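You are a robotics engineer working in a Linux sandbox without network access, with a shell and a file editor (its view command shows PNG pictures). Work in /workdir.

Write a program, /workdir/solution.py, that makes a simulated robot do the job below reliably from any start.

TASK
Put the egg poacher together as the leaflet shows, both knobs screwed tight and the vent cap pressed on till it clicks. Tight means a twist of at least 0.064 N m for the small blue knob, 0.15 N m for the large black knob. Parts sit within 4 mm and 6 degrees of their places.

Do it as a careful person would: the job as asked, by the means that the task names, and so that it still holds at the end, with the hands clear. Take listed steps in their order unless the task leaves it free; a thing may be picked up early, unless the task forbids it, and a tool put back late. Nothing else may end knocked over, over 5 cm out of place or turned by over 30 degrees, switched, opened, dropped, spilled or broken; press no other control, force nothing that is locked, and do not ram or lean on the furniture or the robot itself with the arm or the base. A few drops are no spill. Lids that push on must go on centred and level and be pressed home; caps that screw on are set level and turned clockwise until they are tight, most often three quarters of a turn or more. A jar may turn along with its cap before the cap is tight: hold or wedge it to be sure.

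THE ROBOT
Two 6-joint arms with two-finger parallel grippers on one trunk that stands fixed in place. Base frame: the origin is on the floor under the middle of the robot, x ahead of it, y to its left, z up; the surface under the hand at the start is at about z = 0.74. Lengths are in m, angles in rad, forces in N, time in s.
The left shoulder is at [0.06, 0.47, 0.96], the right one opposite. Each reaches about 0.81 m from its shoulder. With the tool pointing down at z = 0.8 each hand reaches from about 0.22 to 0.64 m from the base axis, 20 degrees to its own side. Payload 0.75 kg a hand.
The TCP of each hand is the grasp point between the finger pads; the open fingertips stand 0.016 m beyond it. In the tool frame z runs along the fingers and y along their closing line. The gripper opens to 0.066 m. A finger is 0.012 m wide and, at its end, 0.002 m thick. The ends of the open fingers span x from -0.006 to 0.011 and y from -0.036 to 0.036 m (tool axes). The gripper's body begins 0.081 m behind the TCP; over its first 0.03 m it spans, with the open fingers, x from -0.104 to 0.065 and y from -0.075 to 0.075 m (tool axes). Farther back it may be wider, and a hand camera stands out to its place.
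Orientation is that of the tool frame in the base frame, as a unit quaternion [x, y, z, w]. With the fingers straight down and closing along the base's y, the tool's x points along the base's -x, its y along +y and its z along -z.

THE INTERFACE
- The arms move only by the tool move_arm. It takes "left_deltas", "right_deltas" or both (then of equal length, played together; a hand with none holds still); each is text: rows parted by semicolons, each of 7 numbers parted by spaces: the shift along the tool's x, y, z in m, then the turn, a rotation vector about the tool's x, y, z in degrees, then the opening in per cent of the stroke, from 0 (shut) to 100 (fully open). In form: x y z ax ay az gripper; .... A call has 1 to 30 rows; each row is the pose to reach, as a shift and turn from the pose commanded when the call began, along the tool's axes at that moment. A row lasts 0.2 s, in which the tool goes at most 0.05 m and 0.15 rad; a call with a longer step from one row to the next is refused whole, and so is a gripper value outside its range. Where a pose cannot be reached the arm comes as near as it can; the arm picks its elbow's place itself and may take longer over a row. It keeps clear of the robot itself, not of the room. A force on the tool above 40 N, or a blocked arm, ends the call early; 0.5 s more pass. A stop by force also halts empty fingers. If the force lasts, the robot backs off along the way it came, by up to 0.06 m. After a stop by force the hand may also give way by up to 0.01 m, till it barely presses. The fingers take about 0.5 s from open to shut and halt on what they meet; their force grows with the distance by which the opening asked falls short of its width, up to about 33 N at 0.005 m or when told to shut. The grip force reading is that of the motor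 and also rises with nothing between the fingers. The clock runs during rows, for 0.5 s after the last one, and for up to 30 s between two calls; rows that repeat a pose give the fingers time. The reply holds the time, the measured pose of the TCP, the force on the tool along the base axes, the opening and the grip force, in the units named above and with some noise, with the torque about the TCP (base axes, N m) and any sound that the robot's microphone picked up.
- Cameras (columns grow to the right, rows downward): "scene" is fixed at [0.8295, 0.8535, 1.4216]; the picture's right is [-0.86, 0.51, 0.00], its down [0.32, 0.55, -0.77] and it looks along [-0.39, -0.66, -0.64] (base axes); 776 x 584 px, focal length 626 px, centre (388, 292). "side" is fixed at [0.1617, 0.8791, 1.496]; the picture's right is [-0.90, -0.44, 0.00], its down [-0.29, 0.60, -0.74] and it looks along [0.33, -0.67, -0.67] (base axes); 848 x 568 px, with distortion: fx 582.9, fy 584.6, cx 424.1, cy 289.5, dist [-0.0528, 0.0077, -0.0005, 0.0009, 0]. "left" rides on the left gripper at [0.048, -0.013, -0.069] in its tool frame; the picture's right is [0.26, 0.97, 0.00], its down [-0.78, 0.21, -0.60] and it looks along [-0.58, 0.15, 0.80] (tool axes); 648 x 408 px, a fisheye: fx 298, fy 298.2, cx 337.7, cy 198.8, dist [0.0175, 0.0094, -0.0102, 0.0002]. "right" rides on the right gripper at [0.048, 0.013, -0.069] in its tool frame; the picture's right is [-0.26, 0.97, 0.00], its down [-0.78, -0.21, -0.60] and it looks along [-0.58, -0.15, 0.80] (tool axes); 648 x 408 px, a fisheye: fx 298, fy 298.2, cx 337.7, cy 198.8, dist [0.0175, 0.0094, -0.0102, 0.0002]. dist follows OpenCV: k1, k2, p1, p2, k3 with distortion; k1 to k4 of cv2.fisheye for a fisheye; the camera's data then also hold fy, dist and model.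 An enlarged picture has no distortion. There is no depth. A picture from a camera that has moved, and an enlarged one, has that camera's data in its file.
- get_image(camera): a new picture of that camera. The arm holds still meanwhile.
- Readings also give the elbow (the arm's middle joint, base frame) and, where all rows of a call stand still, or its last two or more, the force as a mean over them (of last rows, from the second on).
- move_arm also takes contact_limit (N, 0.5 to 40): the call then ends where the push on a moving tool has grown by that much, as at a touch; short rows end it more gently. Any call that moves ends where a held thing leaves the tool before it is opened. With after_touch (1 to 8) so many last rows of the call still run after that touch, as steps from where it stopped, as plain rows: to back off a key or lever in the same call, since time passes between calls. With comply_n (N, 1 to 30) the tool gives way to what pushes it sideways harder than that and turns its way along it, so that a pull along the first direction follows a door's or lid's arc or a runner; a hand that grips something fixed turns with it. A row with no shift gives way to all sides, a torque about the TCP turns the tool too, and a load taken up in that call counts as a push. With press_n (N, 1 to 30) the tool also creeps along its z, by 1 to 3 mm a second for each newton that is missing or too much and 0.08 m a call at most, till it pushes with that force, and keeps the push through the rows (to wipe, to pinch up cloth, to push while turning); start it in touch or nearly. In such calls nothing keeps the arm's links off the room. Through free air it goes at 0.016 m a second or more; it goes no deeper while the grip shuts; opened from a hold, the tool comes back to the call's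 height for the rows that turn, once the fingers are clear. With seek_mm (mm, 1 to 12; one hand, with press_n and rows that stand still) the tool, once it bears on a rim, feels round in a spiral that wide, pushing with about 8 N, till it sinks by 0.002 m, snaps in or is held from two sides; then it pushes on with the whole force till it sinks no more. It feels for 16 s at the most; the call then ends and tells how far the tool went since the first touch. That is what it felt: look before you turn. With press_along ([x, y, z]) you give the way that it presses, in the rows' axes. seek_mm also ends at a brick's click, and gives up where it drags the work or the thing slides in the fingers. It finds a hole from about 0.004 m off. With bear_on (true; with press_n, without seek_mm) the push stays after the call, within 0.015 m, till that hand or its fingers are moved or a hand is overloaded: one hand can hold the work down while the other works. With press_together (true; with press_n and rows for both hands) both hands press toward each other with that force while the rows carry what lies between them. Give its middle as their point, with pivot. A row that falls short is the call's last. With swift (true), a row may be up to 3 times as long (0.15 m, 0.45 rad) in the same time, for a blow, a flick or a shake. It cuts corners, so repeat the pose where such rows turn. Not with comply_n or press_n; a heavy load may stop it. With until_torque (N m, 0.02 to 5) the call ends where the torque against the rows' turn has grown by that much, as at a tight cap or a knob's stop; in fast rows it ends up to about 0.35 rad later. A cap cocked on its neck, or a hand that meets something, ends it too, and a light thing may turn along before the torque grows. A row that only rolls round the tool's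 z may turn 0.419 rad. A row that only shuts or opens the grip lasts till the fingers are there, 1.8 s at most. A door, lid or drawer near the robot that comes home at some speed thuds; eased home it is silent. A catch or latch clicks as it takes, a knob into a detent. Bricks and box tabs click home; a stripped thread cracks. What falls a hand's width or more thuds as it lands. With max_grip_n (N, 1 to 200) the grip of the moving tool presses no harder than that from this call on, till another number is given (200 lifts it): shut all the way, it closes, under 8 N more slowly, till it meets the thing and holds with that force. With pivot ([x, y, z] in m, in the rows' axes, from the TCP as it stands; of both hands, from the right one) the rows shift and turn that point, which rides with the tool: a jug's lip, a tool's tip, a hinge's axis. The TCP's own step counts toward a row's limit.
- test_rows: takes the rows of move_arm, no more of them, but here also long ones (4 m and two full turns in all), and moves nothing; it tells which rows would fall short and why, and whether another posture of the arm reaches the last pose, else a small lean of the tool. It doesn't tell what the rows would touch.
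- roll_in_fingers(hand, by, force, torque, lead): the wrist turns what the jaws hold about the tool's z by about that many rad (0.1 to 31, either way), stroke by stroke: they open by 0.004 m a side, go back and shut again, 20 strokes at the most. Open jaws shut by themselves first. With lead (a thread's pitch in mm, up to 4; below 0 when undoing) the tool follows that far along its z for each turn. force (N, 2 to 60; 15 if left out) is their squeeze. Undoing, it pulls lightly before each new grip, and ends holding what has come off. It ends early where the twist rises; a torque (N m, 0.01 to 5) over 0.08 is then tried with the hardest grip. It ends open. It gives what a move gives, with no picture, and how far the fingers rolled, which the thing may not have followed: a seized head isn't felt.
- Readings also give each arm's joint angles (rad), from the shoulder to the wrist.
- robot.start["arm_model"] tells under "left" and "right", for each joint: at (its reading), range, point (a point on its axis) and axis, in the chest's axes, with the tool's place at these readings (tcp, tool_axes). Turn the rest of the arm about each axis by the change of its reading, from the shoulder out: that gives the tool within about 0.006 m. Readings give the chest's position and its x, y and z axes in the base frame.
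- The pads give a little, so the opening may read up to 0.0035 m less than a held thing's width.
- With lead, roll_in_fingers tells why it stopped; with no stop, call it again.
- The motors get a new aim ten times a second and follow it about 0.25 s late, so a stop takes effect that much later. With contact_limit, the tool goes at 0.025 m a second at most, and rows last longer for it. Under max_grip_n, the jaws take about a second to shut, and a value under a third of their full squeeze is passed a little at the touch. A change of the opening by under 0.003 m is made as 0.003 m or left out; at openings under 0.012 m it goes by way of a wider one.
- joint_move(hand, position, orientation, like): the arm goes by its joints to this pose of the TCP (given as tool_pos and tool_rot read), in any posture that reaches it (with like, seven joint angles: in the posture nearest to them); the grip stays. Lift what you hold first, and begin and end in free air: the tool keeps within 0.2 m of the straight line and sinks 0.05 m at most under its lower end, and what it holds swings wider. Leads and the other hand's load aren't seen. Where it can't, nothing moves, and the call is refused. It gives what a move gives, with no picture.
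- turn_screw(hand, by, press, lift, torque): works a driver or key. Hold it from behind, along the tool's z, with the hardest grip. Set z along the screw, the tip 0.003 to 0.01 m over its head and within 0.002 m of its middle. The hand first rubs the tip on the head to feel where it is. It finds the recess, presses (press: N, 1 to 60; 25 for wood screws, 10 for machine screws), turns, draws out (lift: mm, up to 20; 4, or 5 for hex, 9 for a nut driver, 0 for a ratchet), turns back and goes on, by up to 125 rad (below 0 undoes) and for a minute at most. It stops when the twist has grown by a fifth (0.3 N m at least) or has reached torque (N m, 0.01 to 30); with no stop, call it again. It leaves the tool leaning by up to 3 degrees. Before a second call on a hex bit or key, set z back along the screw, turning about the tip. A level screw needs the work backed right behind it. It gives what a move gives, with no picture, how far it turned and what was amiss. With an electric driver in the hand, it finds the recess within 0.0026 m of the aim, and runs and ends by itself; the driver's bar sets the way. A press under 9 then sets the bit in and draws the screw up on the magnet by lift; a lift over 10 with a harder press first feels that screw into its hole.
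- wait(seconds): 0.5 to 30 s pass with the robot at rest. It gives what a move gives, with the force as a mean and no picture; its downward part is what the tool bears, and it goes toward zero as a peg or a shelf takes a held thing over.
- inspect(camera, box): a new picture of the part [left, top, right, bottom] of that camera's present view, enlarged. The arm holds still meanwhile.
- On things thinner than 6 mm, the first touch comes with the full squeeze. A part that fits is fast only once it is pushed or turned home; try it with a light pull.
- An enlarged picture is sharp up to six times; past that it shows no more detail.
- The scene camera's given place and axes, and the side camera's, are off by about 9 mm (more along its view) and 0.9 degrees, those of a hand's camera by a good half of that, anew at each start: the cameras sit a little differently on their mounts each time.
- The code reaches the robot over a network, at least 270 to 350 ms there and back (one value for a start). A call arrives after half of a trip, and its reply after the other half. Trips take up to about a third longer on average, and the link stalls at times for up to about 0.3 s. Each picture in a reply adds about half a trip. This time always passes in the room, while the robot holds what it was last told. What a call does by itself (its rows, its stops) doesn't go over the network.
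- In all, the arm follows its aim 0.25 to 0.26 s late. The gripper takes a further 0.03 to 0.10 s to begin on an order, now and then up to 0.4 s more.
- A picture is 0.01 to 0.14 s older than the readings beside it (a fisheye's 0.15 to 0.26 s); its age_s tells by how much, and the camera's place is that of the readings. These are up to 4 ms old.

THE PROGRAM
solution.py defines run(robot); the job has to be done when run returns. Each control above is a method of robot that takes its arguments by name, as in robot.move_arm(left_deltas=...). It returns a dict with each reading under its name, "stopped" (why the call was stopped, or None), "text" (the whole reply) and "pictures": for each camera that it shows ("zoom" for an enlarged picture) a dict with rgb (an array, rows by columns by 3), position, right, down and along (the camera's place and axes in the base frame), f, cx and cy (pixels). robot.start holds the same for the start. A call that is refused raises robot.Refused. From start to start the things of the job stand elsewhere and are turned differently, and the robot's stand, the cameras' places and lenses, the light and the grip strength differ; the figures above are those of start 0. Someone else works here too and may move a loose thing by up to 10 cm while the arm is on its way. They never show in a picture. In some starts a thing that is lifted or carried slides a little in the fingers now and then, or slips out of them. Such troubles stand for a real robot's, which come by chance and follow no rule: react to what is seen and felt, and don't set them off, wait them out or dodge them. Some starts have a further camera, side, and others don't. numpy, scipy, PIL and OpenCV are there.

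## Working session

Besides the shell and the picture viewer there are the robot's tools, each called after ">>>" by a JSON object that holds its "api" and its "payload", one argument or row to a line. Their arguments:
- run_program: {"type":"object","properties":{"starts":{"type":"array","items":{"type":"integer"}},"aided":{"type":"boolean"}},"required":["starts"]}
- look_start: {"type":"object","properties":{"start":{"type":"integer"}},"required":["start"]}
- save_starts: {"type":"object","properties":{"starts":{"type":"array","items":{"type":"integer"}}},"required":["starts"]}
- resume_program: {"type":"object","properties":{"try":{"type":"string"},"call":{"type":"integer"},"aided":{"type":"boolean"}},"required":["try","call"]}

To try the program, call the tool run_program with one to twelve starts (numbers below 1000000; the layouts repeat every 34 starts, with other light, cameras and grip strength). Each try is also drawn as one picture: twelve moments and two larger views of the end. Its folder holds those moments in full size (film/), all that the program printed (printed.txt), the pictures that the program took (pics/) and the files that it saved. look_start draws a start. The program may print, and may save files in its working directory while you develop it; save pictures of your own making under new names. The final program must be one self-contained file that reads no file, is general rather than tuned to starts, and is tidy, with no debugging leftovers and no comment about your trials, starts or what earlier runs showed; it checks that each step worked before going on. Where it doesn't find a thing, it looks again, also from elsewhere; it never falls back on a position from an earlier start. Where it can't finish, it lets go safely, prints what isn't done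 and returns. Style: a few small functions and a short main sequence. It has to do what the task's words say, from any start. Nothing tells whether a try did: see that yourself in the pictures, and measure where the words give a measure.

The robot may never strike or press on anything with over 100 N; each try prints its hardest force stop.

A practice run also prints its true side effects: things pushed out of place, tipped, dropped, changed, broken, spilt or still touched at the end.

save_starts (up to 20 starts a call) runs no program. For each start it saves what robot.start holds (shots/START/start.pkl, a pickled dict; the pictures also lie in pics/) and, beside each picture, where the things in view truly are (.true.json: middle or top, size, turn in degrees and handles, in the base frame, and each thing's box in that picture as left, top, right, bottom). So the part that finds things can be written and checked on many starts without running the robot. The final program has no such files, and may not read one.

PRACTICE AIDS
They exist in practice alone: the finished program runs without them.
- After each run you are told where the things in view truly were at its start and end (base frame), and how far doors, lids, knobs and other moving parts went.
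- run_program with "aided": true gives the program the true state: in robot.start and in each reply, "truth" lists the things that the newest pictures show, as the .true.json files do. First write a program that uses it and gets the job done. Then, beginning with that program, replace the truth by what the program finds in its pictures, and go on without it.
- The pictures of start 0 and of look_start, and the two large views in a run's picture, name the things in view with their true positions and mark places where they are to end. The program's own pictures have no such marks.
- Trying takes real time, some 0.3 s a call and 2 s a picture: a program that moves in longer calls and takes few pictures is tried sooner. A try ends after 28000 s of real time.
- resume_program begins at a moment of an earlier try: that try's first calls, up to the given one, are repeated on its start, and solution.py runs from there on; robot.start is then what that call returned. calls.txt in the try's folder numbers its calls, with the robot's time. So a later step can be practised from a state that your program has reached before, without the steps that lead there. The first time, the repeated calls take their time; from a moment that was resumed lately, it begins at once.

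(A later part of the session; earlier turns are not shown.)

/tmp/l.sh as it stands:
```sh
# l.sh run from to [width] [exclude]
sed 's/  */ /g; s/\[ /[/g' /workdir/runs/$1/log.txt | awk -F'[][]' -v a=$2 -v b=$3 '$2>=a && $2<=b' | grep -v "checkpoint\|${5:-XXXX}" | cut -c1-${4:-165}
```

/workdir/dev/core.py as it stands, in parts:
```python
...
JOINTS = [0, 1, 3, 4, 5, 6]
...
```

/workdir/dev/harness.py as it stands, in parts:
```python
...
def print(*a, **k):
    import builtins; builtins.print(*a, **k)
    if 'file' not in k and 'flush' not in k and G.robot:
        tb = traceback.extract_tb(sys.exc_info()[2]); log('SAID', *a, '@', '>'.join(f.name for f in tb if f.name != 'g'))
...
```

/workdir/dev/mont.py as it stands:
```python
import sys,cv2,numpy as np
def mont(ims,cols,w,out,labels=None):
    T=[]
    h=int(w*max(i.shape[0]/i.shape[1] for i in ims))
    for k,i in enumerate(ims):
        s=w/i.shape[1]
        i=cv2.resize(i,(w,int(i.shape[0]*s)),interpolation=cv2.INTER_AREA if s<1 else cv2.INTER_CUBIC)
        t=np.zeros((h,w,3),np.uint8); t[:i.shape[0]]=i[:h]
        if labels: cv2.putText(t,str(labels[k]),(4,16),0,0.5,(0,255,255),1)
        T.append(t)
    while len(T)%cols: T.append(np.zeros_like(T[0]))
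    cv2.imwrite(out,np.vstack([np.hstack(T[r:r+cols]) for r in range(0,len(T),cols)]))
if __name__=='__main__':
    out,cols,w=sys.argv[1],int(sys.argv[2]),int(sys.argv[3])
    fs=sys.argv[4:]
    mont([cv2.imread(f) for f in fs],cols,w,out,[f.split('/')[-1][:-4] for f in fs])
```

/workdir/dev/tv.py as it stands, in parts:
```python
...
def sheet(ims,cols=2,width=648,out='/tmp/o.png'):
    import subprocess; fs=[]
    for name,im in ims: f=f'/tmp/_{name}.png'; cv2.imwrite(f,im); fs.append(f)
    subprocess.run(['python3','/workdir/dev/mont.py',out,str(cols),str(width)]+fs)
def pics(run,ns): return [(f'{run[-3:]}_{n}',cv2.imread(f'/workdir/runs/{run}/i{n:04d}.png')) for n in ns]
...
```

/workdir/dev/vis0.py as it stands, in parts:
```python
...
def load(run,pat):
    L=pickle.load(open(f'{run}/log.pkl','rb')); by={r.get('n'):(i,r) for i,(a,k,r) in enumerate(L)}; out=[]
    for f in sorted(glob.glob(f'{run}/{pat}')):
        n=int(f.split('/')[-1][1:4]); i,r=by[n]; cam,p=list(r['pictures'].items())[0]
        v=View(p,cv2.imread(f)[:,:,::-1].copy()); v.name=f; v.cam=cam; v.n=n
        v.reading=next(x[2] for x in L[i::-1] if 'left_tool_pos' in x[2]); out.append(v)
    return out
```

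```bash
cd /workdir; export OMP_NUM_THREADS=1; (python3 dev/replay.py 030_start366 2>&1 | tail -5) & (python3 dev/replay.py 030_start361 2>&1 | tail -5); wait; tail -50 runs/030_start366/log.txt | sed 's/  */ /g' | cut -c1-170
```

```text
                     ~^^^^^^
  File "/workdir/dev/replay.py", line 31, in f
    if n!=name: print('DIVERGED',s.i,n,name); raise Done()
                                              ^^^^^^^^^^^^
Done
Trying again, as the cup is not in the hand.
Trying again, as the cup is not in the hand.
The egg poacher is put together.
[338] sight l carrier slack 2 True m 0.51 s 0.58 at [323.6 27.1 45. ] yaw -33 votes 0.94
[338] INSTALLED cup t 698
[338] checkpoint cup5
[340] sight l cup slack 30 True m 0.76 s 1.00 at [698. 344.9 0.2] yaw -68 votes 2.43
[342] sight l cup slack 5 True m 0.72 s 0.97 at [698.2 344.8 -0.1] yaw -68 votes 3.16
[344] sight l cup slack 2 True m 0.84 s 0.83 at [698.6 344.8 0.1] yaw -68 votes 3.16
[347] closed left cup op 7.3 tool [667.9 339.3 34.2] lean 12
[349] load l cup open 7.3 m 0.50/0.49/0.66/0.74 s 0.61 change [-0.9 -0.2 -0.3 -1.3 0.2 0.2] at [700.3 343.2 22.9] yaw -68
[349] PICKED left cup lean 12
[351] load l cup open 7.3 m 0.71/0.72/0.73/0.73 s 0.63 change [ 0.2 -0.4 0.5 0.4 0.2 -0. ] at [563. 371. 21.6] yaw -68
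[355] descended at [574. 368. -0.] yaw -68
[356] bear 2 at [574.1 368. -0.1] yaw -68
[357] released at [574.3 368.1 -0.1] yaw -68
[358] SET ASIDE cup [574. 368.] at [574. 368. 0.] yaw -68
[360] sight l cup slack 30 True m 0.78 s 1.00 at [574.7 368.5 -0.1] yaw -69 votes 0.28
[362] sight l cup slack 5 True m 0.79 s 0.99 at [575. 368.3 -0. ] yaw -69 votes 0.63
[364] sight l cup slack 2 True m 0.77 s 0.82 at [574.9 368.5 -0. ] yaw -69 votes 0.97
[367] closed left cup op 3.1 tool [588.7 339.6 52.3] lean 0
[369] load l cup open 3.1 m 0.86/0.85/0.87/0.87 s 0.62 change [-0. 0.3 -0.4 -0.2 0. 0. ] at [575.1 369.6 19.4] yaw -69
[369] PICKED left cup lean 0
[371] load l cup open 3.1 m 0.72/0.71/0.73/0.73 s 0.62 change [-0.1 -0.1 -0.1 -0.1 -0.1 -0. ] at [268.5 18.3 74.3] yaw -168
[371] sight l pan slack 3 True m 0.83 s 0.42 at [324.5 27.8 0.5] yaw -35 votes 0.02
[371] sight l carrier slack 2 True m 0.60 s 0.20 at [323.7 27.6 46.6] yaw -33 votes 1.15
[373] load l cup open 3.1 m 0.66/0.66/0.67/0.67 s 0.62 change [-0.1 0. -0. -0.1 -0.1 0. ] at [268.6 17.5 58.3] yaw -168
[373] sight l pan slack 3 True m 0.77 s 0.40 at [324.6 27.4 0.6] yaw -35 votes 0.04
[373] sight l carrier slack 2 True m 0.42 s 0.18 at [324.3 28.1 46. ] yaw -33 votes 1.29
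[376] OFFERED cup believed [ 1.2 1. 30.5] 
[385] descended bel [ 0.3 -0.1 0.8] F [-3. 6. 5.] op 3.1
[385] DOWN bel [ 0.3 -0.1 0.8] F [-3. 6. 5.] op 3.1
[386] bear 2 bel [ 0.4 -0.1 0.8] F [-4. 8. 3.] op 3.1
[387] released bel [ 0.4 -0.1 0.7] F [ 1. -2. 1.] op 14.1
[390] sight l cup slack 3 True m 0.82 s 1.00 at [270.1 16.8 21.7] yaw -173 votes 0.50
[390] sight l pan slack 3 True m 0.86 s 0.63 at [324.6 27.5 0.6] yaw -35 votes 0.02
[390] sight l carrier slack 2 True m 0.21 s 0.38 at [320.5 27.6 48.4] yaw -30 votes 0.52
[390] INSTALLED cup t 785
[390] checkpoint cup6
[392] sight l cup slack 30 True m 0.62 s 1.00 at [650.5 15.4 -0.5] yaw 180 votes 1.05
[394] sight l cup slack 5 True m 0.59 s 1.00 at [650.4 15.3 -0.3] yaw 180 votes 1.54
[396] sight l cup slack 2 True m 0.64 s 0.89 at [650.9 15.3 -0.3] yaw 180 votes 2.02
[400] closed left cup op 7.3 tool [636.8 48.4 35. ] lean 40
[402] load l cup open 7.0 m 0.07/0.09/0.08/0.20 s 0.70 change [0. 0. 0. 0. 0. 0.] at [649. 9.7 29. ] yaw 175
[402] PICKED left cup lean 40
[404] load l cup open 7.0 m 0.10/0.07/0.07/0.50 s 0.70 change [ 2.2 15.1 6.5 -16.3 2.3 13.7] at [464.6 160.8 14.6] yaw 173
[410] descended at [300.6 275.3 -4.1] yaw 179
[411] bear 2 at [299. 277. -6.8] yaw 179
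[412] released at [300.2 276.6 -5.8] yaw 179
[413] ! left hand out of reach, approached as far as the arm can: row 4 (row 4: the arm would meet the robot's body; short by 0.016 m and 0.0 rad)
[413] SET ASIDE cup [300.6 275.3] at [300.6 275.3 0. ] yaw 179
[414] ! left hand out of reach, approached as far as the arm can: row 2 (row 2: the arm would meet the robot's body; short by 0.002 m and 0.07 rad)
[415] ! left hand out of reach, approached as far as the arm can: row 2 (row 2: the arm would meet the robot's body; short by 0.003 m and 0.087 rad)
```

View /workdir/runs/030_start369/film.png

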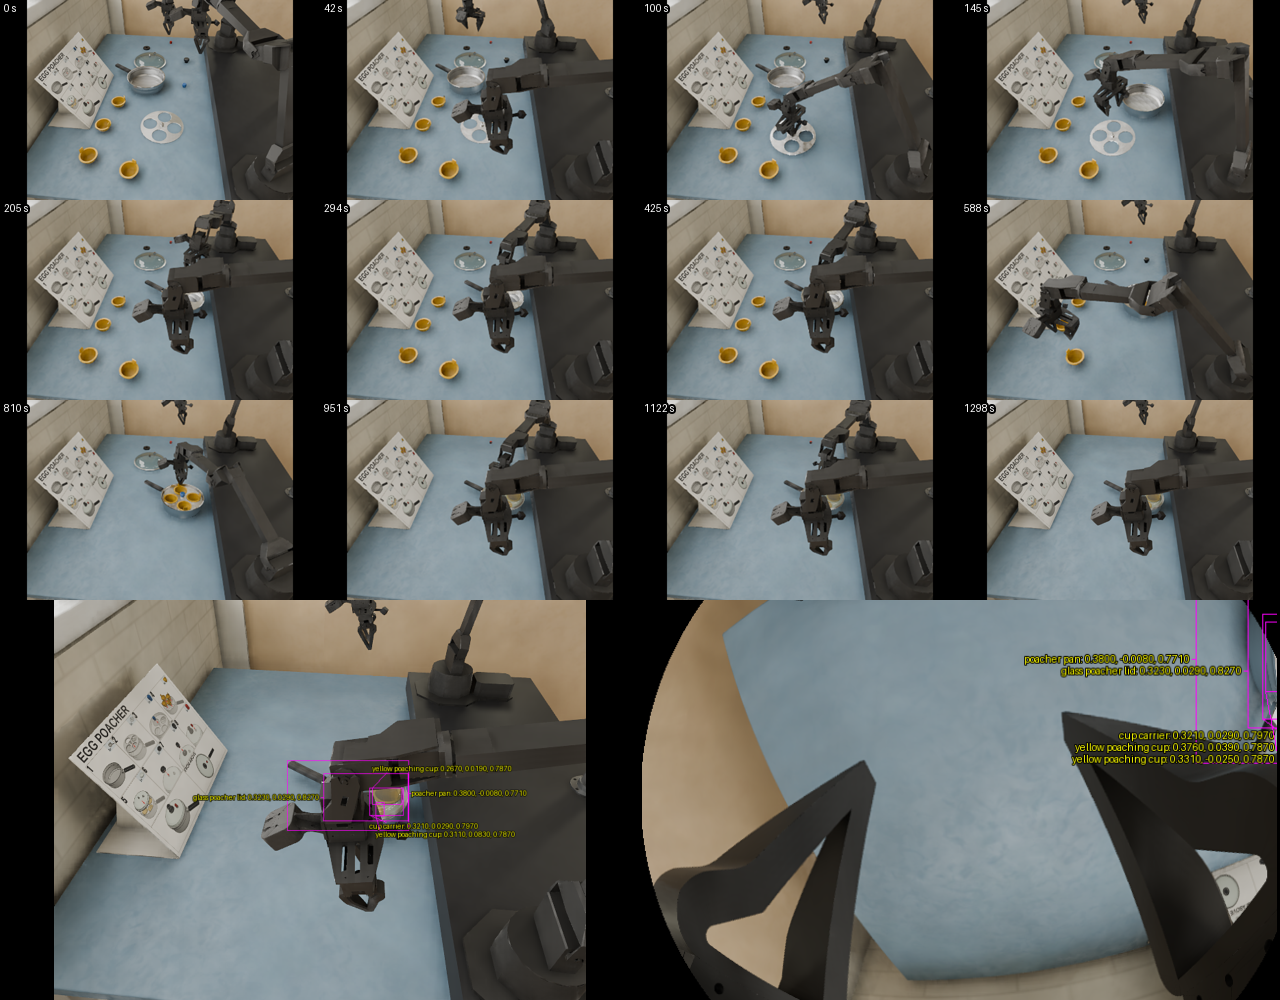

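```bash
cd /workdir; export OMP_NUM_THREADS=1; python3 - <<'E'
import pickle,sys,numpy as np
sys.path.insert(0,'dev')
from tv import *
L=pickle.load(open('runs/030_start366/raw.pkl','rb'))
for name,k,rep in L[403:]:
    if name=='move_arm':
        h='left' if 'left_deltas' in k else 'right'; R=np.array([x.split() for x in k[h+'_deltas'].split(';')],float)
        q=np.array(rep[h+'_joint angles'])[JOINTS]
        ex=' '.join(l for l in rep['text'].split('\n') if not l.startswith(('left_', 'right_', 'time_s', 'chest', 'truth', 'left joints', 'right joints', 'stops so')))
        print(rep['n'],h[0],len(R),'r1',R[0,:3]*1000,'to',R[-1,:3]*1000,R[-1,3:6].round(),'pos',np.array(rep[h+'_tool_pos'])*1000-[0,0,740],'q',' '.join('%.2f'%x for x in q),'F',np.round(rep[h+'_force']).astype(int),'swift' if k.get('swift') else '',ex[24:200])
    else: print(rep['n'],name)
E
ls runs/030_start369/i0*.png | tail -1
```

```text
403 l 22 r1 [-1.9 -3.  -6.5] to [  97.2  162.8 -130. ] [-21.   1.   1.] pos [455.  183.2  60.3] q 0.71 0.52 1.83 -0.45 0.46 1.51 F [ 1 -1  2]  
404 get_image
405 l 30 r1 [-0.5  0.9 -0.8] to [ 24.5  52.  -36.6] [-20.  -5. 119.] pos [402.  221.9  66.2] q 0.88 0.42 2.10 -1.14 0.62 0.23 F [ 6 -5  0]  
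406 l 30 r1 [  8.9 -21.9  12.7] to [ 65.1 -95.8 -35.3] [  28.  -13. -166.] pos [302.4 291.6  48. ] q 0.86 0.28 2.75 -2.55 0.65 -1.68 F [ 2 -5 -6] swift 
407 l 9 r1 [-0.5 -4.  -1.8] to [ -4.   11.2 -12.1] [ 0.  7. 31.] pos [288.7 300.4  49.9] q 0.73 0.23 2.82 -2.92 0.64 -2.01 F [ 1 -3 -9]  
408 l 4 r1 [4.  8.7 4.5] to [4.5 9.6 5.5] [-1.  0.  0.] pos [286.7 301.   43.5] q 0.74 0.27 2.82 -2.92 0.68 -2.01 F [ 2 -1  4]  
409 l 4 r1 [1.1 1.8 2.2] to [0.9 1.6 3. ] [ 1. -0.  0.] pos [286.4 301.6  39.9] q 0.74 0.30 2.82 -2.91 0.71 -2.01 F [2 0 5]  
410 l 4 r1 [0.9 1.9 1.4] to [0.8 1.3 2.1] [ 0. -0.  0.] pos [287.1 301.5  37.1] q 0.75 0.33 2.82 -2.91 0.75 -2.00 F [2 0 4]  
411 l 2 r1 [0.  1.6 0.9] to [0.1 3.2 1.9] [-1. -0.  0.] pos [285.8 302.8  34.7] q 0.75 0.34 2.82 -2.90 0.75 -2.00 F [-1  3  3]  
412 l 1 r1 [0. 0. 0.] to [0. 0. 0.] [0. 0. 0.] pos [286.8 302.7  35.6] q 0.75 0.34 2.82 -2.91 0.75 -2.00 F [0 0 1]  
413 l 6 r1 [ -2.4  -4.7 -17.5] to [ -3.   -4.5 -53.4] [ 1. -0. -0.] pos [279.1 308.2  56.1] q 0.77 0.21 2.87 -2.85 0.69 -2.06 F [ 13  -3 -14]  approached as far as the arm can: row 4 (row 4: the arm would meet the robot's body; short by 0.016 m and 0.0 rad)
414 l 30 r1 [-0.2 -0.4 -0.4] to [-32.6 -67.1 -83. ] [-11.   0.  21.] pos [278.9 308.5  56.3] q 0.77 0.20 2.87 -2.85 0.69 -2.06 F [ 13   0 -13] swift approached as far as the arm can: row 2 (row 2: the arm would meet the robot's body; short by 0.002 m and 0.07 rad)
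415 l 26 r1 [-0.9 -1.8 -0.4] to [ -46.   -79.5 -110.2] [-3.  0. -1.] pos [279.1 308.5  56.6] q 0.77 0.20 2.87 -2.85 0.69 -2.06 F [11  1 -4] swift approached as far as the arm can: row 2 (row 2: the arm would meet the robot's body; short by 0.003 m and 0.087 rad)
416 l 30 r1 [-0.2 -0.4 -0.4] to [-34.  -68.6 -80.1] [-17.   1.  22.] pos [278.9 308.7  56.6] q 0.77 0.20 2.88 -2.85 0.69 -2.06 F [12  1 -3] swift approached as far as the arm can: row 2 (row 2: the arm would meet the robot's body; short by 0.002 m and 0.087 rad)
417 l 26 r1 [-0.9 -1.8 -0.4] to [ -45.8  -79.4 -109.8] [-3. -0. -1.] pos [278.9 308.7  56.7] q 0.77 0.20 2.88 -2.85 0.69 -2.06 F [12  0 -4] swift approached as far as the arm can: row 2 (row 2: the arm would meet the robot's body; short by 0.004 m and 0.087 rad)
418 l 30 r1 [-0.2 -0.4 -0.4] to [-34.  -68.7 -79.9] [-17.   1.  22.] pos [278.9 308.7  56.7] q 0.77 0.20 2.88 -2.85 0.69 -2.06 F [12  0 -4] swift approached as far as the arm can: row 2 (row 2: the arm would meet the robot's body; short by 0.002 m and 0.087 rad)
419 l 26 r1 [-0.9 -1.8 -0.4] to [ -45.9  -79.5 -109.6] [-3. -0. -1.] pos [278.9 308.7  56.8] q 0.77 0.20 2.88 -2.85 0.69 -2.06 F [12  0 -4] swift approached as far as the arm can: row 2 (row 2: the arm would meet the robot's body; short by 0.003 m and 0.087 rad)
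420 l 30 r1 [-0.2 -0.4 -0.4] to [-33.9 -68.8 -79.8] [-17.   1.  22.] pos [278.9 308.7  56.9] q 0.77 0.20 2.88 -2.85 0.69 -2.06 F [11  0 -4] swift approached as far as the arm can: row 2 (row 2: the arm would meet the robot's body; short by 0.002 m and 0.087 rad)
421 l 26 r1 [-0.9 -1.8 -0.4] to [ -45.7  -79.5 -109.4] [-3. -0. -1.] pos [278.9 308.6  57. ] q 0.77 0.20 2.88 -2.85 0.69 -2.06 F [12  1 -4] swift approached as far as the arm can: row 2 (row 2: the arm would meet the robot's body; short by 0.004 m and 0.087 rad)
422 l 30 r1 [-0.2 -0.4 -0.4] to [-33.9 -68.7 -79.7] [-17.   1.  22.] pos [278.9 308.6  57. ] q 0.77 0.20 2.88 -2.85 0.69 -2.06 F [12  1 -4] swift approached as far as the arm can: row 2 (row 2: the arm would meet the robot's body; short by 0.002 m and 0.087 rad)
423 l 26 r1 [-0.9 -1.8 -0.4] to [ -45.8  -79.6 -109.2] [-3. -0. -1.] pos [279.  308.6  57.1] q 0.77 0.20 2.88 -2.85 0.69 -2.06 F [11  1 -4] swift approached as far as the arm can: row 2 (row 2: the arm would meet the robot's body; short by 0.004 m and 0.087 rad)
424 l 30 r1 [-0.2 -0.4 -0.4] to [-33.9 -68.8 -79.5] [-17.   1.  22.] pos [279.  308.6  57.1] q 0.77 0.20 2.88 -2.85 0.69 -2.06 F [11  1 -4] swift approached as far as the arm can: row 2 (row 2: the arm would meet the robot's body; short by 0.002 m and 0.087 rad)
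425 l 26 r1 [-0.9 -1.8 -0.4] to [ -45.8  -79.6 -109.1] [-3. -0. -1.] pos [279.  308.4  57.2] q 0.77 0.20 2.88 -2.85 0.69 -2.06 F [12  2 -4] swift approached as far as the arm can: row 2 (row 2: the arm would meet the robot's body; short by 0.004 m and 0.087 rad)
426 l 30 r1 [-0.2 -0.4 -0.4] to [-33.9 -68.7 -79.4] [-17.   1.  22.] pos [279.  308.4  57.3] q 0.77 0.20 2.88 -2.85 0.69 -2.06 F [11  0 -4] swift approached as far as the arm can: row 2 (row 2: the arm would meet the robot's body; short by 0.002 m and 0.087 rad)
427 l 26 r1 [-0.9 -1.8 -0.4] to [ -45.7  -79.5 -108.9] [-3. -0. -1.] pos [279.  308.3  57.3] q 0.77 0.20 2.88 -2.85 0.69 -2.06 F [11  0 -4] swift approached as far as the arm can: row 2 (row 2: the arm would meet the robot's body; short by 0.004 m and 0.087 rad)
428 l 30 r1 [-0.2 -0.4 -0.4] to [-33.9 -68.6 -79.3] [-17.   1.  22.] pos [279.  308.3  57.3] q 0.77 0.20 2.88 -2.85 0.69 -2.06 F [12  0 -4] swift approached as far as the arm can: row 2 (row 2: the arm would meet the robot's body; short by 0.002 m and 0.087 rad)
429 l 26 r1 [-0.9 -1.8 -0.4] to [ -45.7  -79.5 -108.9] [-3. -0. -1.] pos [279.  308.3  57.4] q 0.77 0.20 2.88 -2.85 0.69 -2.06 F [10  1 -3] swift approached as far as the arm can: row 2 (row 2: the arm would meet the robot's body; short by 0.003 m and 0.087 rad)
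430 l 30 r1 [-0.1 -0.3 -0.3] to [ -84.1  -55.9 -108.7] [-25.  -7.  11.] pos [279.  308.3  57.4] q 0.77 0.20 2.88 -2.85 0.69 -2.06 F [10  0 -4] swift approached as far as the arm can: row 2 (row 2: the arm would meet the robot's body; short by 0.002 m and 0.087 rad)
runs/030_start369/i0634.png
```

```bash
cd /workdir; export OMP_NUM_THREADS=1; python3 - <<'E'
import sys; sys.path.insert(0,'dev')
from tv import *
sheet(pics('030_start366',[396,402,404])+pics('030_start369',[634]),2,640)
E
grep -n "" runs/030_start361/log.txt | grep -i "stop\|trouble\|!" | cut -c1-220
```

```text
105:[200]   ! stopped in row 25 (left hand): the torque grew by the amount asked; the commanded pose is now the measured one
106:[200]   turned 271 {'until_torque': 0.07} STOP q6 111 lag 0 Tz -0.15 Fz 2 op 22.5
108:[206]   ! stopped in row 3 (left hand): the torque grew by the amount asked; the commanded pose is now the measured one
109:[206]   turned 69 {'until_torque': 0.234} STOP q6 -159 lag 0 Tz -0.13 Fz 5 op 22.3
257:[438]   ! stopped in row 1 (left hand): the force on the tool passed its limit at 43 N (the readings are from after the stop); the commanded pose is now the measured one
272:[461]   ! stopped in row 1 (left hand): the force on the tool passed its limit at 40 N (the readings are from after the stop); the commanded pose is now the measured one
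416:[728]   ! stopped in row 25 (right hand): the torque grew by the amount asked; the commanded pose is now the measured one
417:[728]   turned 270 {'until_torque': 0.07} STOP q6 112 lag 0 Tz -0.07 Fz 4 op 34.0
419:[737]   ! stopped in row 8 (right hand): the torque grew by the amount asked; the commanded pose is now the measured one
420:[737]   turned 69 {'until_torque': 0.32} STOP q6 -141 lag 0 Tz -0.14 Fz 3 op 34.0
468:[791]   ! heard: snap
```

View /tmp/o.png

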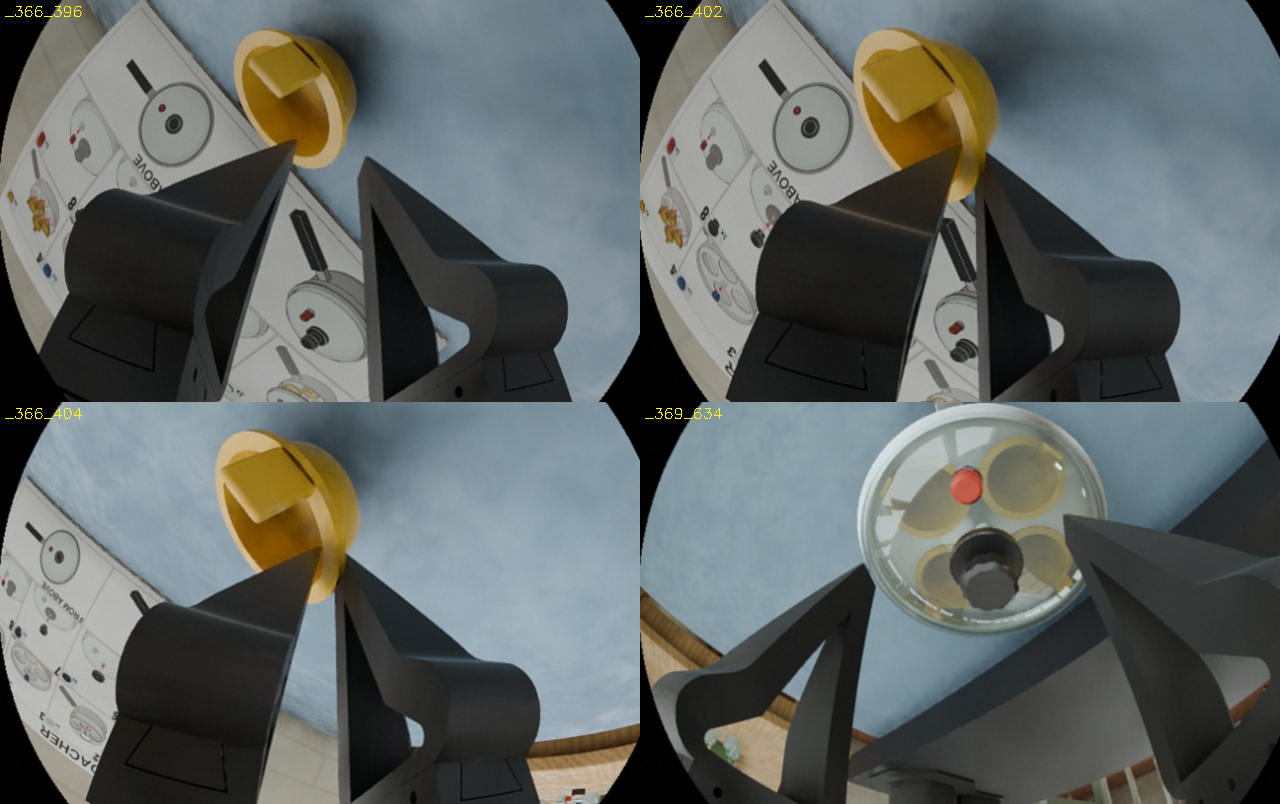

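```bash
cd /workdir; export OMP_NUM_THREADS=1; (for s in 362 363 364 365 367; do python3 dev/replay.py 030_start$s >/dev/null 2>&1; done &  for s in 368 369 370 371 372; do python3 dev/replay.py 030_start$s > /dev/null 2>&1; done; wait) > /tmp/rep.log 2>&1 &
for r in runs/029*/log.txt runs/030_start36[16]/log.txt; do grep -A3 "closed .* cup op [5-9]" $r | grep -v "^--\|PICKED" | sed 's/  */ /g; s/\[ /[/g' | awk -v r=${r:5:12} '/closed/{printf "\n%s %s op %s lean %s |", r,$1,$6,$NF} /load/{match($0,/m [^ ]*/); m=substr($0,RSTART,RLENGTH); match($0,/change \[[^]]*\]/); printf " %s %s", m, substr($0,RSTART+7,RLENGTH-7)}'; done; echo; bash /tmp/l.sh 030_start361 385 480 170
```

```text
029_start307 [309] op 7.9 lean 12 | m 0.40/0.38/0.84/0.88 [-0.6 -0.3 -1.2 2.4 -0.6 0.2] m 0.90/0.89/0.90/0.90 [-0.1 0.1 0.3 -0.1 0.1 -0. ]
029_start356 [369] op 6.9 lean 40 | m 0.09/0.07/0.05/0.39 [0. 0. 0. 0. 0. 0.] m 0.06/0.06/0.06/0.32 [0. 0. 0. 0. 0. 0.]
029_start359 [301] op 8.3 lean 12 | m 0.16/0.16/0.60/0.64 [-0.2 0.1 -1.2 -2.5 -0.9 -0.6] m 0.61/0.61/0.66/0.66 [-0.1 0. 0.2 -0. 0.2 0.1]
029_start360 [338] op 7.7 lean 36 | m 0.08/0.08/0.09/0.56 [-0.8 9.4 7.5 -15.2 -1. 4.3] m 0.50/0.50/0.60/0.63 [0.3 0.8 -1.2 -1. 0.5 0.4]
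030_start361 [297] op 7.5 lean 20 | m 0.29/0.29/0.57/0.53 [-0.2 -2. 1.1 1.7 1.1 -0.4] m 0.60/0.59/0.62/0.40 [-0. -0.3 0.2 0.4 0.1 0. ]
030_start361 [487] op 6.1 lean 12 | m 0.13/0.12/0.14/0.56 [-1.8 -3.7 -4.2 8.6 -0.5 0.3] m 0.61/0.61/0.66/0.68 [0.1 -0.2 -0.2 0.3 0. -0. ]
030_start366 [347] op 7.3 lean 12 | m 0.50/0.49/0.66/0.74 [-0.9 -0.2 -0.3 -1.3 0.2 0.2] m 0.71/0.72/0.73/0.73 [0.2 -0.4 0.5 0.4 0.2 -0. ]
030_start366 [400] op 7.3 lean 40 | m 0.07/0.09/0.08/0.20 [0. 0. 0. 0. 0. 0.] m 0.10/0.07/0.07/0.50 [2.2 15.1 6.5 -16.3 2.3 13.7]
[385] sight r pan slack 6 True m 0.80 s 0.87 at [316.2 25.3 0. ] yaw -36 votes 0.92
[385] sight r cup slack 2 False m 0.00 s 0.00 at [372.1 33. 22.5] yaw 9 votes 0.02
[385] sight r cup slack 2 False m 0.00 s 0.00 at [324.7 -30.4 21.9] yaw -75 votes 0.20
[385] sight r cup slack 2 False m 0.00 s 0.00 at [307.1 78.9 22.5] yaw 96 votes 0.02
[385] sight r cup slack 2 False m 0.00 s 0.00 at [263.4 16.4 22.5] yaw -175 votes 0.02
[388] sight l pan slack 6 True m 0.83 s 0.58 at [303. 26.3 -0.1] yaw -36 votes 1.41
[390] sight l cup slack 6 True m 0.81 s 0.96 at [293.9 80.6 21.7] yaw 100 votes 0.42
[392] sight l cup slack 5 True m 0.78 s 0.92 at [293.8 80.5 21.7] yaw 100 votes 0.90
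[394] sight l cup slack 2 True m 0.78 s 0.82 at [294. 80.6 21.9] yaw 101 votes 1.45
[399] closed left cup op 2.9 tool [292.5 111.2 74.4] lean 1
[401] load l cup open 2.9 m 0.61/0.65/0.70/0.73 s 0.70 change [-0.1 -1.1 -2.7 0.3 0.3 -0.6] at [296.8 77.2 33.8] yaw 101
[401] PICKED left cup lean 1
[403] load l cup open 2.9 m 0.66/0.67/0.66/0.65 s 0.70 change [0. -0. -0.1 0. 0. -0. ] at [291.4 81.4 74.2] yaw 101
[403] sight l pan slack 3 True m 0.88 s 0.27 at [302.9 26.2 1. ] yaw -35 votes 2.08
[403] sight l carrier slack 2 False m 0.84 s 0.07 at [302.2 26.1 45. ] yaw -34 votes 0.02
[408] load l cup open 2.9 m 0.71/0.71/0.72/0.73 s 0.70 change [-0. 0. -0. -0.1 0. -0. ] at [292.3 82.5 56.2] yaw 100
[408] sight l pan slack 3 True m 0.88 s 0.24 at [302.8 26.2 0.5] yaw -35 votes 2.70
[408] sight l carrier slack 2 False m 0.85 s 0.07 at [302.2 26. 45. ] yaw -34 votes 0.02
[411] OFFERED cup believed [-0. 1.1 29.6] 
[419] descended bel [0.6 -0.3 0.2] F [-3. 4. 6.] op 2.9
[419] DOWN bel [0.6 -0.3 0.2] F [-3. 4. 6.] op 2.9
[420] bear 2 bel [0.6 -0.2 0.2] F [-1. 4. 5.] op 2.9
[421] released bel [-0.7 -0.5 -0.7] F [-2. 3. 3.] op 13.9
[424] sight l cup slack 3 True m 0.77 s 1.00 at [293. 80.2 21.3] yaw 100 votes 0.42
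[424] sight l pan slack 3 True m 0.72 s 0.48 at [303. 26.3 0.4] yaw -35 votes 0.02
[424] sight l carrier slack 2 True m 0.86 s 0.19 at [303. 25.3 45.4] yaw -34 votes 0.02
[424] INSTALLED cup t 794
[426] sight l cup slack 6 True m 0.76 s 1.00 at [248.2 16.8 21.1] yaw -173 votes 0.64
[428] sight l cup slack 5 True m 0.67 s 0.89 at [248.1 17.1 21.7] yaw -172 votes 1.27
[430] sight l cup slack 2 True m 0.59 s 0.78 at [248.3 17.1 22.2] yaw -171 votes 1.90
[438] ! stopped in row 1 (left hand): the force on the tool passed its limit at 43 N (the readings are from after the stop); the commanded pose is now the measured one
[438] SAID Trying again, as the cup is not in the hand. @ persist>assemble>install>fetch>set_aside>pick>close_on>check_grip
[438] FELL cup [250.6 13.3 762.5] at [250.6 13.3 22.5] yaw -172
[439] bear 2 at [250.5 12.5 22.4] yaw -172
[440] released at [250. 13.1 21. ] yaw -172
[443] sight l cup slack 130 True m 0.72 s 1.00 at [248.6 10. 21.8] yaw -169 votes 1.19
[445] sight l cup slack 130 True m 0.78 s 1.00 at [249.1 9.6 22.2] yaw -169 votes 2.13
[447] sight l cup slack 130 True m 0.80 s 1.00 at [248.8 10.5 21.7] yaw -169 votes 2.89
[447] POSTURE cup True level 21 tilt 0 head 0 middle [248.9 10.6 786. ] TRUE []
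[447] sight l cup slack 3 True m 0.73 s 1.00 at [248.5 10. 21.7] yaw -169 votes 1.17
[447] sight l cup slack 3 True m 0.78 s 1.00 at [249.1 9.5 22.1] yaw -169 votes 2.11
[447] sight l cup slack 3 True m 0.81 s 1.00 at [248.8 10.5 21.6] yaw -169 votes 2.88
[449] sight l cup slack 6 True m 0.75 s 1.00 at [249.7 9.3 21. ] yaw -169 votes 3.47
[451] sight l cup slack 5 True m 0.65 s 0.89 at [249.5 9.8 21.8] yaw -169 votes 4.07
[453] sight l cup slack 2 True m 0.57 s 0.79 at [249.6 9.6 22.3] yaw -169 votes 4.73
[461] ! stopped in row 1 (left hand): the force on the tool passed its limit at 40 N (the readings are from after the stop); the commanded pose is now the measured one
[461] closed left cup op 10.0 tool [250.9 39.3 69. ] lean 13
[464] SAID Trying again, as the cup is not in the hand. @ persist>assemble>install>fetch>set_aside>pick>measure_load>measure_load>check_grip
[464] FELL cup [248.9 5.2 762.5] at [248.9 5.2 22.5] yaw -170
[465] bear 2 at [249.8 5.2 42.3] yaw -170
[466] released at [250. 5.5 42. ] yaw -170
[469] sight l cup slack 130 True m 0.75 s 1.00 at [250.8 2.3 22.1] yaw -163 votes 1.14
[471] sight l cup slack 130 True m 0.80 s 1.00 at [251.1 2.2 22.1] yaw -164 votes 2.06
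[473] sight l cup slack 130 True m 0.80 s 1.00 at [250.9 2.4 21.5] yaw -164 votes 2.69
[473] POSTURE cup True level 21 tilt 0 head 0 middle [251.1 2.4 785.9] TRUE []
[473] sight l cup slack 3 True m 0.74 s 1.00 at [250.8 2.2 21.9] yaw -163 votes 1.12
[473] sight l cup slack 3 True m 0.79 s 1.00 at [251.1 2.1 21.9] yaw -164 votes 2.04
[473] sight l cup slack 3 True m 0.80 s 1.00 at [250.9 2.5 21.3] yaw -163 votes 2.68
[475] sight l cup slack 6 True m 0.76 s 1.00 at [251.7 1.9 21.1] yaw -164 votes 3.22
[477] sight l cup slack 5 True m 0.63 s 0.89 at [251.5 2.3 21.9] yaw -164 votes 3.86
[479] sight l cup slack 2 True m 0.53 s 0.80 at [251.6 2.2 22.4] yaw -164 votes 4.54
```

```bash
cd /workdir; export OMP_NUM_THREADS=1; grep -n "skew\|SKEW" runs/030_start361/log.txt | head; grep -B12 "FASTENED" runs/030_start361/log.txt | sed 's/  */ /g; s/\[ /[/g' | cut -c1-150; tail -32 runs/030_start361/log.txt | sed 's/  */ /g; s/\[ /[/g' | cut -c1-150
```

```text
118:[213] SKEW believed 0.4 true 0 pan at [301.8  28.4   0.5] yaw -35 votes 0.96 5.86
431:[744] SKEW believed -2.3 true 0 pan at [319.   13.    0.3] yaw -32 votes 0.48 3.10
[204] closed left blue knob op 22.3 tool [302. 28.5 85.3] lean 0
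[206] ! stopped in row 3 (left hand): the torque grew by the amount asked; the commanded pose is now the measured one
[206] turned 69 {'until_torque': 0.234} STOP q6 -159 lag 0 Tz -0.13 Fz 5 op 22.3
[209] TIGHT q6 -159 lag 11 Tz -0.02 Fz -4 op 48.4
[209] checkpoint tight_blue
[211] sight l pan slack 6 True m 0.88 s 0.88 at [302.1 27.8 0.8] yaw -34 votes 0.02
[211] sight l pan slack 3 True m 0.88 s 0.88 at [301.9 28. 0.7] yaw -34 votes 0.02
[211] sight l carrier slack 2 True m 0.64 s 0.92 at [303.6 28.6 45.1] yaw -34 votes 2.95
[213] sight l pan slack 6 True m 0.89 s 0.88 at [301.9 28.2 0.6] yaw -35 votes 0.49
[213] sight l pan slack 3 True m 0.90 s 0.87 at [301.8 28.4 0.5] yaw -35 votes 0.96
[213] sight l carrier slack 2 True m 0.67 s 0.94 at [303.6 28.3 44.6] yaw -34 votes 5.86
[213] SKEW believed 0.4 true 0 pan at [301.8 28.4 0.5] yaw -35 votes 0.96 5.86
[213] FASTENED 
--
[737] turned 69 {'until_torque': 0.32} STOP q6 -141 lag 0 Tz -0.14 Fz 3 op 34.0
[740] TIGHT q6 -142 lag 14 Tz 0.00 Fz -5 op 60.1
[740] checkpoint tight_black
[742] sight r lid slack 6 True m 0.67 s 0.77 at [318. 14.2 56.3] yaw -34 votes 0.94
[742] sight r collar slack 2 True m 0.62 s 0.62 at [318.9 14.1 102.2] yaw 97 
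[742] sight r lid slack 3 True m 0.67 s 0.77 at [318. 14.2 56.4] yaw -34 votes 1.89
[742] sight r collar slack 2 True m 0.62 s 0.62 at [318.9 14.1 102.2] yaw 97 
[744] sight r lid slack 6 True m 0.37 s 0.77 at [318.5 15.1 56.3] yaw -34 votes 2.49
[744] sight r collar slack 2 True m 0.79 s 0.60 at [319.1 13.7 101.7] yaw 97 
[744] sight r lid slack 3 True m 0.37 s 0.77 at [318.5 15.1 56.3] yaw -34 votes 3.10
[744] sight r collar slack 2 True m 0.78 s 0.60 at [319.1 13.7 101.7] yaw 97 
[744] SKEW believed -2.3 true 0 pan at [319. 13. 0.3] yaw -32 votes 0.48 3.10
[744] FASTENED 
[759] load r vent cap open 16.6 m 0.65/0.64/0.69/0.61 s 0.62 change [0.2 0. 0. 0.1 0. 0. ] at [362.2 -18.1 138.6] yaw 136
[759] sight r lid slack 3 True m 0.75 s 0.52 at [318.2 13.1 55.6] yaw -34 votes 3.33
[759] sight r collar slack 2 False m 0.00 s 0.00 at [318.2 13.8 101.7] yaw 97 
[759] sight r vent slack 3 True m 0.71 s 0.78 at [365.3 -17.6 55.4] yaw -34 
[763] load r vent cap open 16.6 m 0.63/0.59/0.60/0.54 s 0.62 change [0. 0.1 -0. 0. 0. 0. ] at [363.3 -19.2 119.9] yaw 136
[763] sight r lid slack 3 True m 0.76 s 0.45 at [318.1 13.2 55.6] yaw -34 votes 3.28
[763] sight r collar slack 2 False m 1.00 s 0.04 at [318.1 13.9 101.7] yaw 97 
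[763] sight r vent slack 3 True m 0.52 s 0.54 at [365.3 -17.6 55.7] yaw -34 
[767] OFFERED vent cap believed [-0.8 0.1 10.1] 
[771] descended bel [1.2 1.2 2.4] F [2. 2. 4.] op 16.6
[772] bear 4 bel [1. 0.7 1.2] F [-3. -5. 2.] op 16.6
[773] stir 0.0035 bel [1.1 -1.6 -0.2] F [1. 2. 6.] op 16.6
[774] bear 4 bel [1. -1.7 -0.2] F [2. 3. 8.] op 16.6
[775] load r vent cap open 16.6 m 0.59/0.61/0.54/0.53 s 0.62 change [0.3 0.1 0.1 0. 0. 0. ] at [364.5 -19.8 104. ] yaw 136
[775] DOWN bel [-0.7 -2.2 -0.2] F [2. 3. 8.] op 16.6
[776] bear 2 bel [1.1 -2.1 -0.3] F [-3. -2. 2.] op 16.6
[777] released bel [1.1 -2.2 -0.2] F [-1. -1. -0.] op 42.8
[780] sight r vent cap slack 3 True m 0.80 s 1.00 at [364.5 -19.4 104. ] yaw 136 
[780] sight r lid slack 3 True m 0.51 s 0.57 at [319.9 14.2 53.9] yaw -34 votes 0.02
[780] sight r collar slack 2 True m 0.77 s 0.60 at [319.4 15.2 101.8] yaw 97 
[780] sight r vent slack 3 False m 0.00 s 0.18 at [366.5 -16.3 56. ] yaw -34 
[780] INSTALLED vent cap t 1497
[780] checkpoint cap12
[782] sight r vent cap slack 3 True m 0.79 s 1.00 at [364.4 -19.7 104.4] yaw 136 
[784] sight r vent cap slack 3 True m 0.71 s 1.00 at [364.5 -19.7 103.6] yaw 136 
[788] pressed 5 F [-6. -10. 5.] tip [0.3 -0. 17.9]
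[789] pressed 10 F [-2. -5. 13.] tip [0.4 0.1 17.8]
[790] pressed 15 F [0. -2. 19.] tip [0.1 -0.2 17.8]
[791] ! heard: snap
[791] pressed 20 F [2. 2. 23.] tip [-0. -0.7 16.5]
[793] PRESSED 
[793] SAID The egg poacher is put together. @ 
```

```bash
cd /workdir; for r in runs/02[0-7]*/log.txt; do grep -B1 -A1 "PICKED .* cup lean [2-5][0-9]" $r | grep -v "^--" | sed 's/  */ /g; s/\[ /[/g' | awk -v r=${r:5:12} '/PICKED/{printf " LEAN %s", $NF; p=1; next} /load/{match($0,/m [^ ]*/); m=substr($0,RSTART,RLENGTH); match($0,/change .*/); if(!p) printf "\n%s %s op %s", r,$1,$6; printf " %s %s |", m, substr($0,RSTART+7,RLENGTH-7); p=0} !/load/{p=0}'; done | grep -v "op [23]\.[0-9] " | cut -c1-260
```

```text
020_start109 [343] op 6.7 m 0.62/0.63/0.64 [0.3 1.5 0.1 0.1 -7.7 3.3] err [1.5 -10.1 1. ] yaw -9 TILT 14 | LEAN 40 m 0.64/0.64/0.65 [0.1 1.6 0.2 -1.6 0.1 1.7] err [-3.2 -3.6 -0.1] yaw -10 TILT 3 |
020_start124 [342] op 1.7 m 0.01/0.02/0.05 [0. 0. 0. 0. 0. 0.] err [26.2 -3.2 41.7] yaw -8 TILT 45 | LEAN 42
020_start128 [430] op 7.0 m 0.61/0.58/0.59 [-0.2 -2.7 5. 3. -2.8 -2.6] err [2.4 0.5 -1.8] yaw 6 TILT 16 | LEAN 40 m 0.66/0.66/0.66 [-0. -0.1 -0.1 0.2 -0.2 -0.2] err [-1.5 -4.7 -3.4] yaw 6 |
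020_start129 [395] op 7.5 m 0.05/0.34/0.33 [-0.9 9. 2.2 -9.8 -0.6 7.7] err [6.7 2.6 -1.1] yaw -6 TILT 5 | LEAN 37 m 0.42/0.34/0.36 [-0.1 0.3 -0.1 -0.7 -0.2 0.4] err [2.9 3.8 -2.9] yaw -6 TILT 2 |
020_start132 [346] op 7.9 m 0.14/0.59/0.35 [1.4 7.6 3.5 -10.1 0.8 7.6] err [4.9 3.1 0.7] yaw -4 TILT 4 | LEAN 37 m 0.47/0.55/0.51 [-0.3 5. 2. -5.9 0.4 3.9] err [1.9 6.6 -0.3] yaw -7 TILT 8 |
020_start133 [308] op 8.0 m 0.11/0.46/0.37 [1. 9.2 5.4 -10.3 0.9 8.6] err [12.8 -5.2 1. ] yaw -8 TILT 6 | LEAN 40 m 0.48/0.49/0.57 [-0. 0.2 -0. -0.1 -0.3 0.3] err [11. -1.8 1.3] yaw -7 |
022_start180 [341] op 8.1 m 0.64/0.66/0.72/0.73 [-0.3 0.2 -0.3 0.8 -0.2 -0.1] err [5.6 0.2 -0. ] yaw -0 TILT 6 | LEAN 20 m 0.72/0.73/0.73/0.73 [-0. 0. 0.1 0. 0.1 -0. ] err [3.4 1.8 -1.4] yaw -1 |
025_start186 [386] op 7.2 m 0.06/0.09/0.08/0.40 [0. 0. 0. 0. 0. 0.] err [4.9 -9.2 6.1] yaw -1 TILT 6 | LEAN 39 m 0.03/0.10/0.07/0.46 [1.1 8.7 3.8 -8.6 -1.8 8.6] err [-0. 2.1 -1.3] yaw -6 TILT 14 |
025_start191 [428] op 6.6 m 0.30/0.37/0.55/0.48 [-0.7 -2.3 1.7 2.6 -0.6 -0.6] err [-5.5 -0.5 -1.3] yaw -1 TILT 2 | LEAN 20 m 0.51/0.52/0.56/0.37 [-0.1 -0.3 0.4 0.4 0.1 0. ] err [-8.1 0.8 -1.8] yaw -1 TILT 2 |
026_start245 [390] op 7.2 m 0.07/0.22/0.61/0.73 [-1.3 5.7 2.4 -5.6 1. -4.7] err [0.3 -9.3 -0.2] yaw 4 TILT 8 | LEAN 38 m 0.49/0.45/0.75/0.76 [-0.7 2. 0.8 -2.3 -1.1 -1.6] err [-4.5 -5.6 -1.2] yaw 6 TILT 4 |
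026_start258 [309] op 7.0 m 0.06/0.08/0.10/0.28 [0. 0. 0. 0. 0. 0.] err [13.5 0.9 8.9] yaw -2 | LEAN 37 m 0.06/0.06/0.07/0.22 [0. 0. 0. 0. 0. 0.] err [9. 1. 7.8] yaw -5 TILT 19 |
026_start264 [397] op 6.7 m 0.05/0.07/0.08/0.05 [0. 0. 0. 0. 0. 0.] err [7.5 -7.3 15.2] yaw -5 TILT 6 | LEAN 41 m 0.06/0.03/0.06/0.05 [0. 0. 0. 0. 0. 0.] err [6.6 -3.5 13.8] yaw -7 TILT 25 |
027_start316 [429] op 7.8 m 0.68/0.69/0.75/0.74 [-0.5 1.3 0.9 -0.5 0.6 0. ] at [570.7 -5.4 26.4] yaw -23 | LEAN 20 m 0.72/0.72/0.72/0.72 [0.1 -0. 0. 0. 0. 0. ] at [498.2 201.1 24.4] yaw -11 |
```

```bash
cd /workdir; while pgrep -f dev/replay.py >/dev/null; do sleep 5; done; for s in 361 362 363 364 365 367 368 369 370 371 372; do echo $s $(grep -c "INSTALLED cup" runs/030_start$s/log.txt) $(grep SKEW runs/030_start$s/log.txt | sed 's/true 0 pan at \[[^]]*\]//; s/SKEW believed//; s/votes.*//'); done; grep -h "SAID Try" runs/030_start{365,370,371}/log.txt | cut -c1-200; for s in 363 364; do echo == $s; grep "carrier slack\|INSTALLED cup\|cup slack 3 \|DOWN" runs/030_start$s/log.txt | awk -F'[][]' '$2>225 && $2<480' | sed 's/  */ /g; s/\[ /[/g' | sed 's/sight . //; s/slack . //; s/at \[[^]]*\]//' | cut -c1-60 | paste - - - ; done
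```

```text
361 6 [213] 0.4 yaw -35 [744] -2.3 yaw -32
362 4 [187] -1.0 yaw -21 [537] 0.7 yaw -20
363 4 [244] 1.2 yaw -41 [609] -0.5 yaw -40
364 4 [180] -1.5 yaw -28 [513] 6.1 yaw -27 [535] 1.7 yaw -28
365 4 [238] -0.1 yaw -25 [589] -1.4 yaw -24
367 4 [218] -0.3 yaw -29 [567] 2.5 yaw -24 [587] 1.3 yaw -24
368 4 [188] -0.8 yaw -28 [508] -2.0 yaw -26
369 4 [216] -0.8 yaw -35 [598] -1.6 yaw -33
370 4 [232] -0.7 yaw -30 [626] -2.1 yaw -28
371 4 [194] 0.0 yaw -31 [575] 1.8 yaw -29
372 4 [168] 0.3 yaw -26 [535] 0.8 yaw -26
[76] SAID Trying again, as the pan is not as it was. @ persist>bring_pan>drag_pan>must_see
[322] SAID Trying again, as the seat of the cup is out of reach. @ persist>assemble>install>set_in>offer>seat_of_load
[316] SAID Trying again, as the cup is not in the hand. @ persist>assemble>install>fetch>pick>close_on>check_grip
[361] SAID Trying again, as the cup is out of reach now. @ persist>assemble>install>fetch>pick
[376] SAID Trying again, as the lid is not in the hand. @ persist>assemble>install>set_in>offer>measure_load>measure_load>check_grip
== 363
[242] carrier True m 0.61 s 0.92  yaw -40 votes 3.01	[244] carrier True m 0.59 s 0.91  yaw -40 votes 6.06	[262] carrier True m 0.53 s 0.18  yaw -38 votes 6.42
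[267] carrier True m 0.58 s 0.16  yaw -38 votes 6.72	[279] DOWN bel [-0.8 0.7 -0.2] F [-5. 4. 8.] op 2.9	[284] cup True m 0.75 s 0.88  yaw 97 votes 0.44
[284] carrier True m 0.75 s 0.38  yaw -39 votes 0.89	[284] INSTALLED cup t 566	[298] carrier True m 0.49 s 0.35  yaw -38 votes 1.59
[304] carrier True m 0.48 s 0.37  yaw -39 votes 2.47	[317] DOWN bel [0.7 -0.1 0.7] F [-5. 8. 5.] op 2.9	[322] cup True m 0.83 s 1.00  yaw 7 votes 0.55
[322] carrier True m 0.56 s 0.47  yaw -39 votes 0.95	[322] INSTALLED cup t 624	[339] carrier False m 0.50 s 0.09  yaw -38 votes 1.02
[344] carrier False m 0.44 s 0.06  yaw -38 votes 1.02	[355] DOWN bel [-0.2 -0.7 2.3] F [7. -15. 2.] op 2.9	[360] cup True m 0.82 s 0.88  yaw -82 votes 0.62
[360] carrier True m 0.38 s 0.28  yaw -38 votes 0.47	[360] INSTALLED cup t 685	[377] carrier False m 0.61 s 0.11  yaw -38 votes 0.54
[382] carrier False m 0.51 s 0.10  yaw -38 votes 0.65	[394] DOWN bel [-0.7 0.3 0.4] F [2. -7. 1.] op 2.9	[399] cup True m 0.74 s 0.88  yaw -176 votes 0.57
[399] carrier True m 0.38 s 0.21  yaw -39 votes 0.02	[399] INSTALLED cup t 747	[437] DOWN bel [-0.3 -3.9 -0.3] F [7. 14. -5.] op 13.5
[473] DOWN bel [1.4 2.1 2.1] F [-0. 0. 2.] op 48.6		
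== 364
[227] carrier True m 0.52 s 0.44  yaw -30 votes 2.87	[232] carrier True m 0.49 s 0.45  yaw -30 votes 3.94	[244] DOWN bel [0.8 -0. 0.6] F [-4. 6. 8.] op 2.8
[249] cup True m 0.89 s 1.00  yaw 12 votes 0.40	[249] carrier True m 0.49 s 0.52  yaw -31 votes 0.98	[249] INSTALLED cup t 524
[282] carrier False m 0.78 s 0.12  yaw -31 votes 1.03	[289] carrier False m 0.62 s 0.14  yaw -31 votes 1.10	[304] DOWN bel [-0.3 -1.4 1. ] F [6. -9. 14.] op 2.8
[309] cup True m 0.85 s 1.00  yaw -76 votes 0.53	[309] carrier True m 0.47 s 0.27  yaw -30 votes 0.52	[309] INSTALLED cup t 627
[323] carrier True m 0.63 s 0.16  yaw -30 votes 0.84	[329] carrier False m 0.66 s 0.15  yaw -30 votes 0.95	[340] DOWN bel [0.4 -0.2 1.3] F [-2. 5. 7.] op 2.8
[345] cup True m 0.75 s 1.00  yaw -167 votes 0.51	[345] carrier True m 0.55 s 0.23  yaw -30 votes 0.02	[345] INSTALLED cup t 685
[374] DOWN bel [1. 1.8 5.4] F [8. 17. -3.] op 13.3	[405] DOWN bel [1. 1.3 0.7] F [-6. -12. 4.] op 47.4	
```

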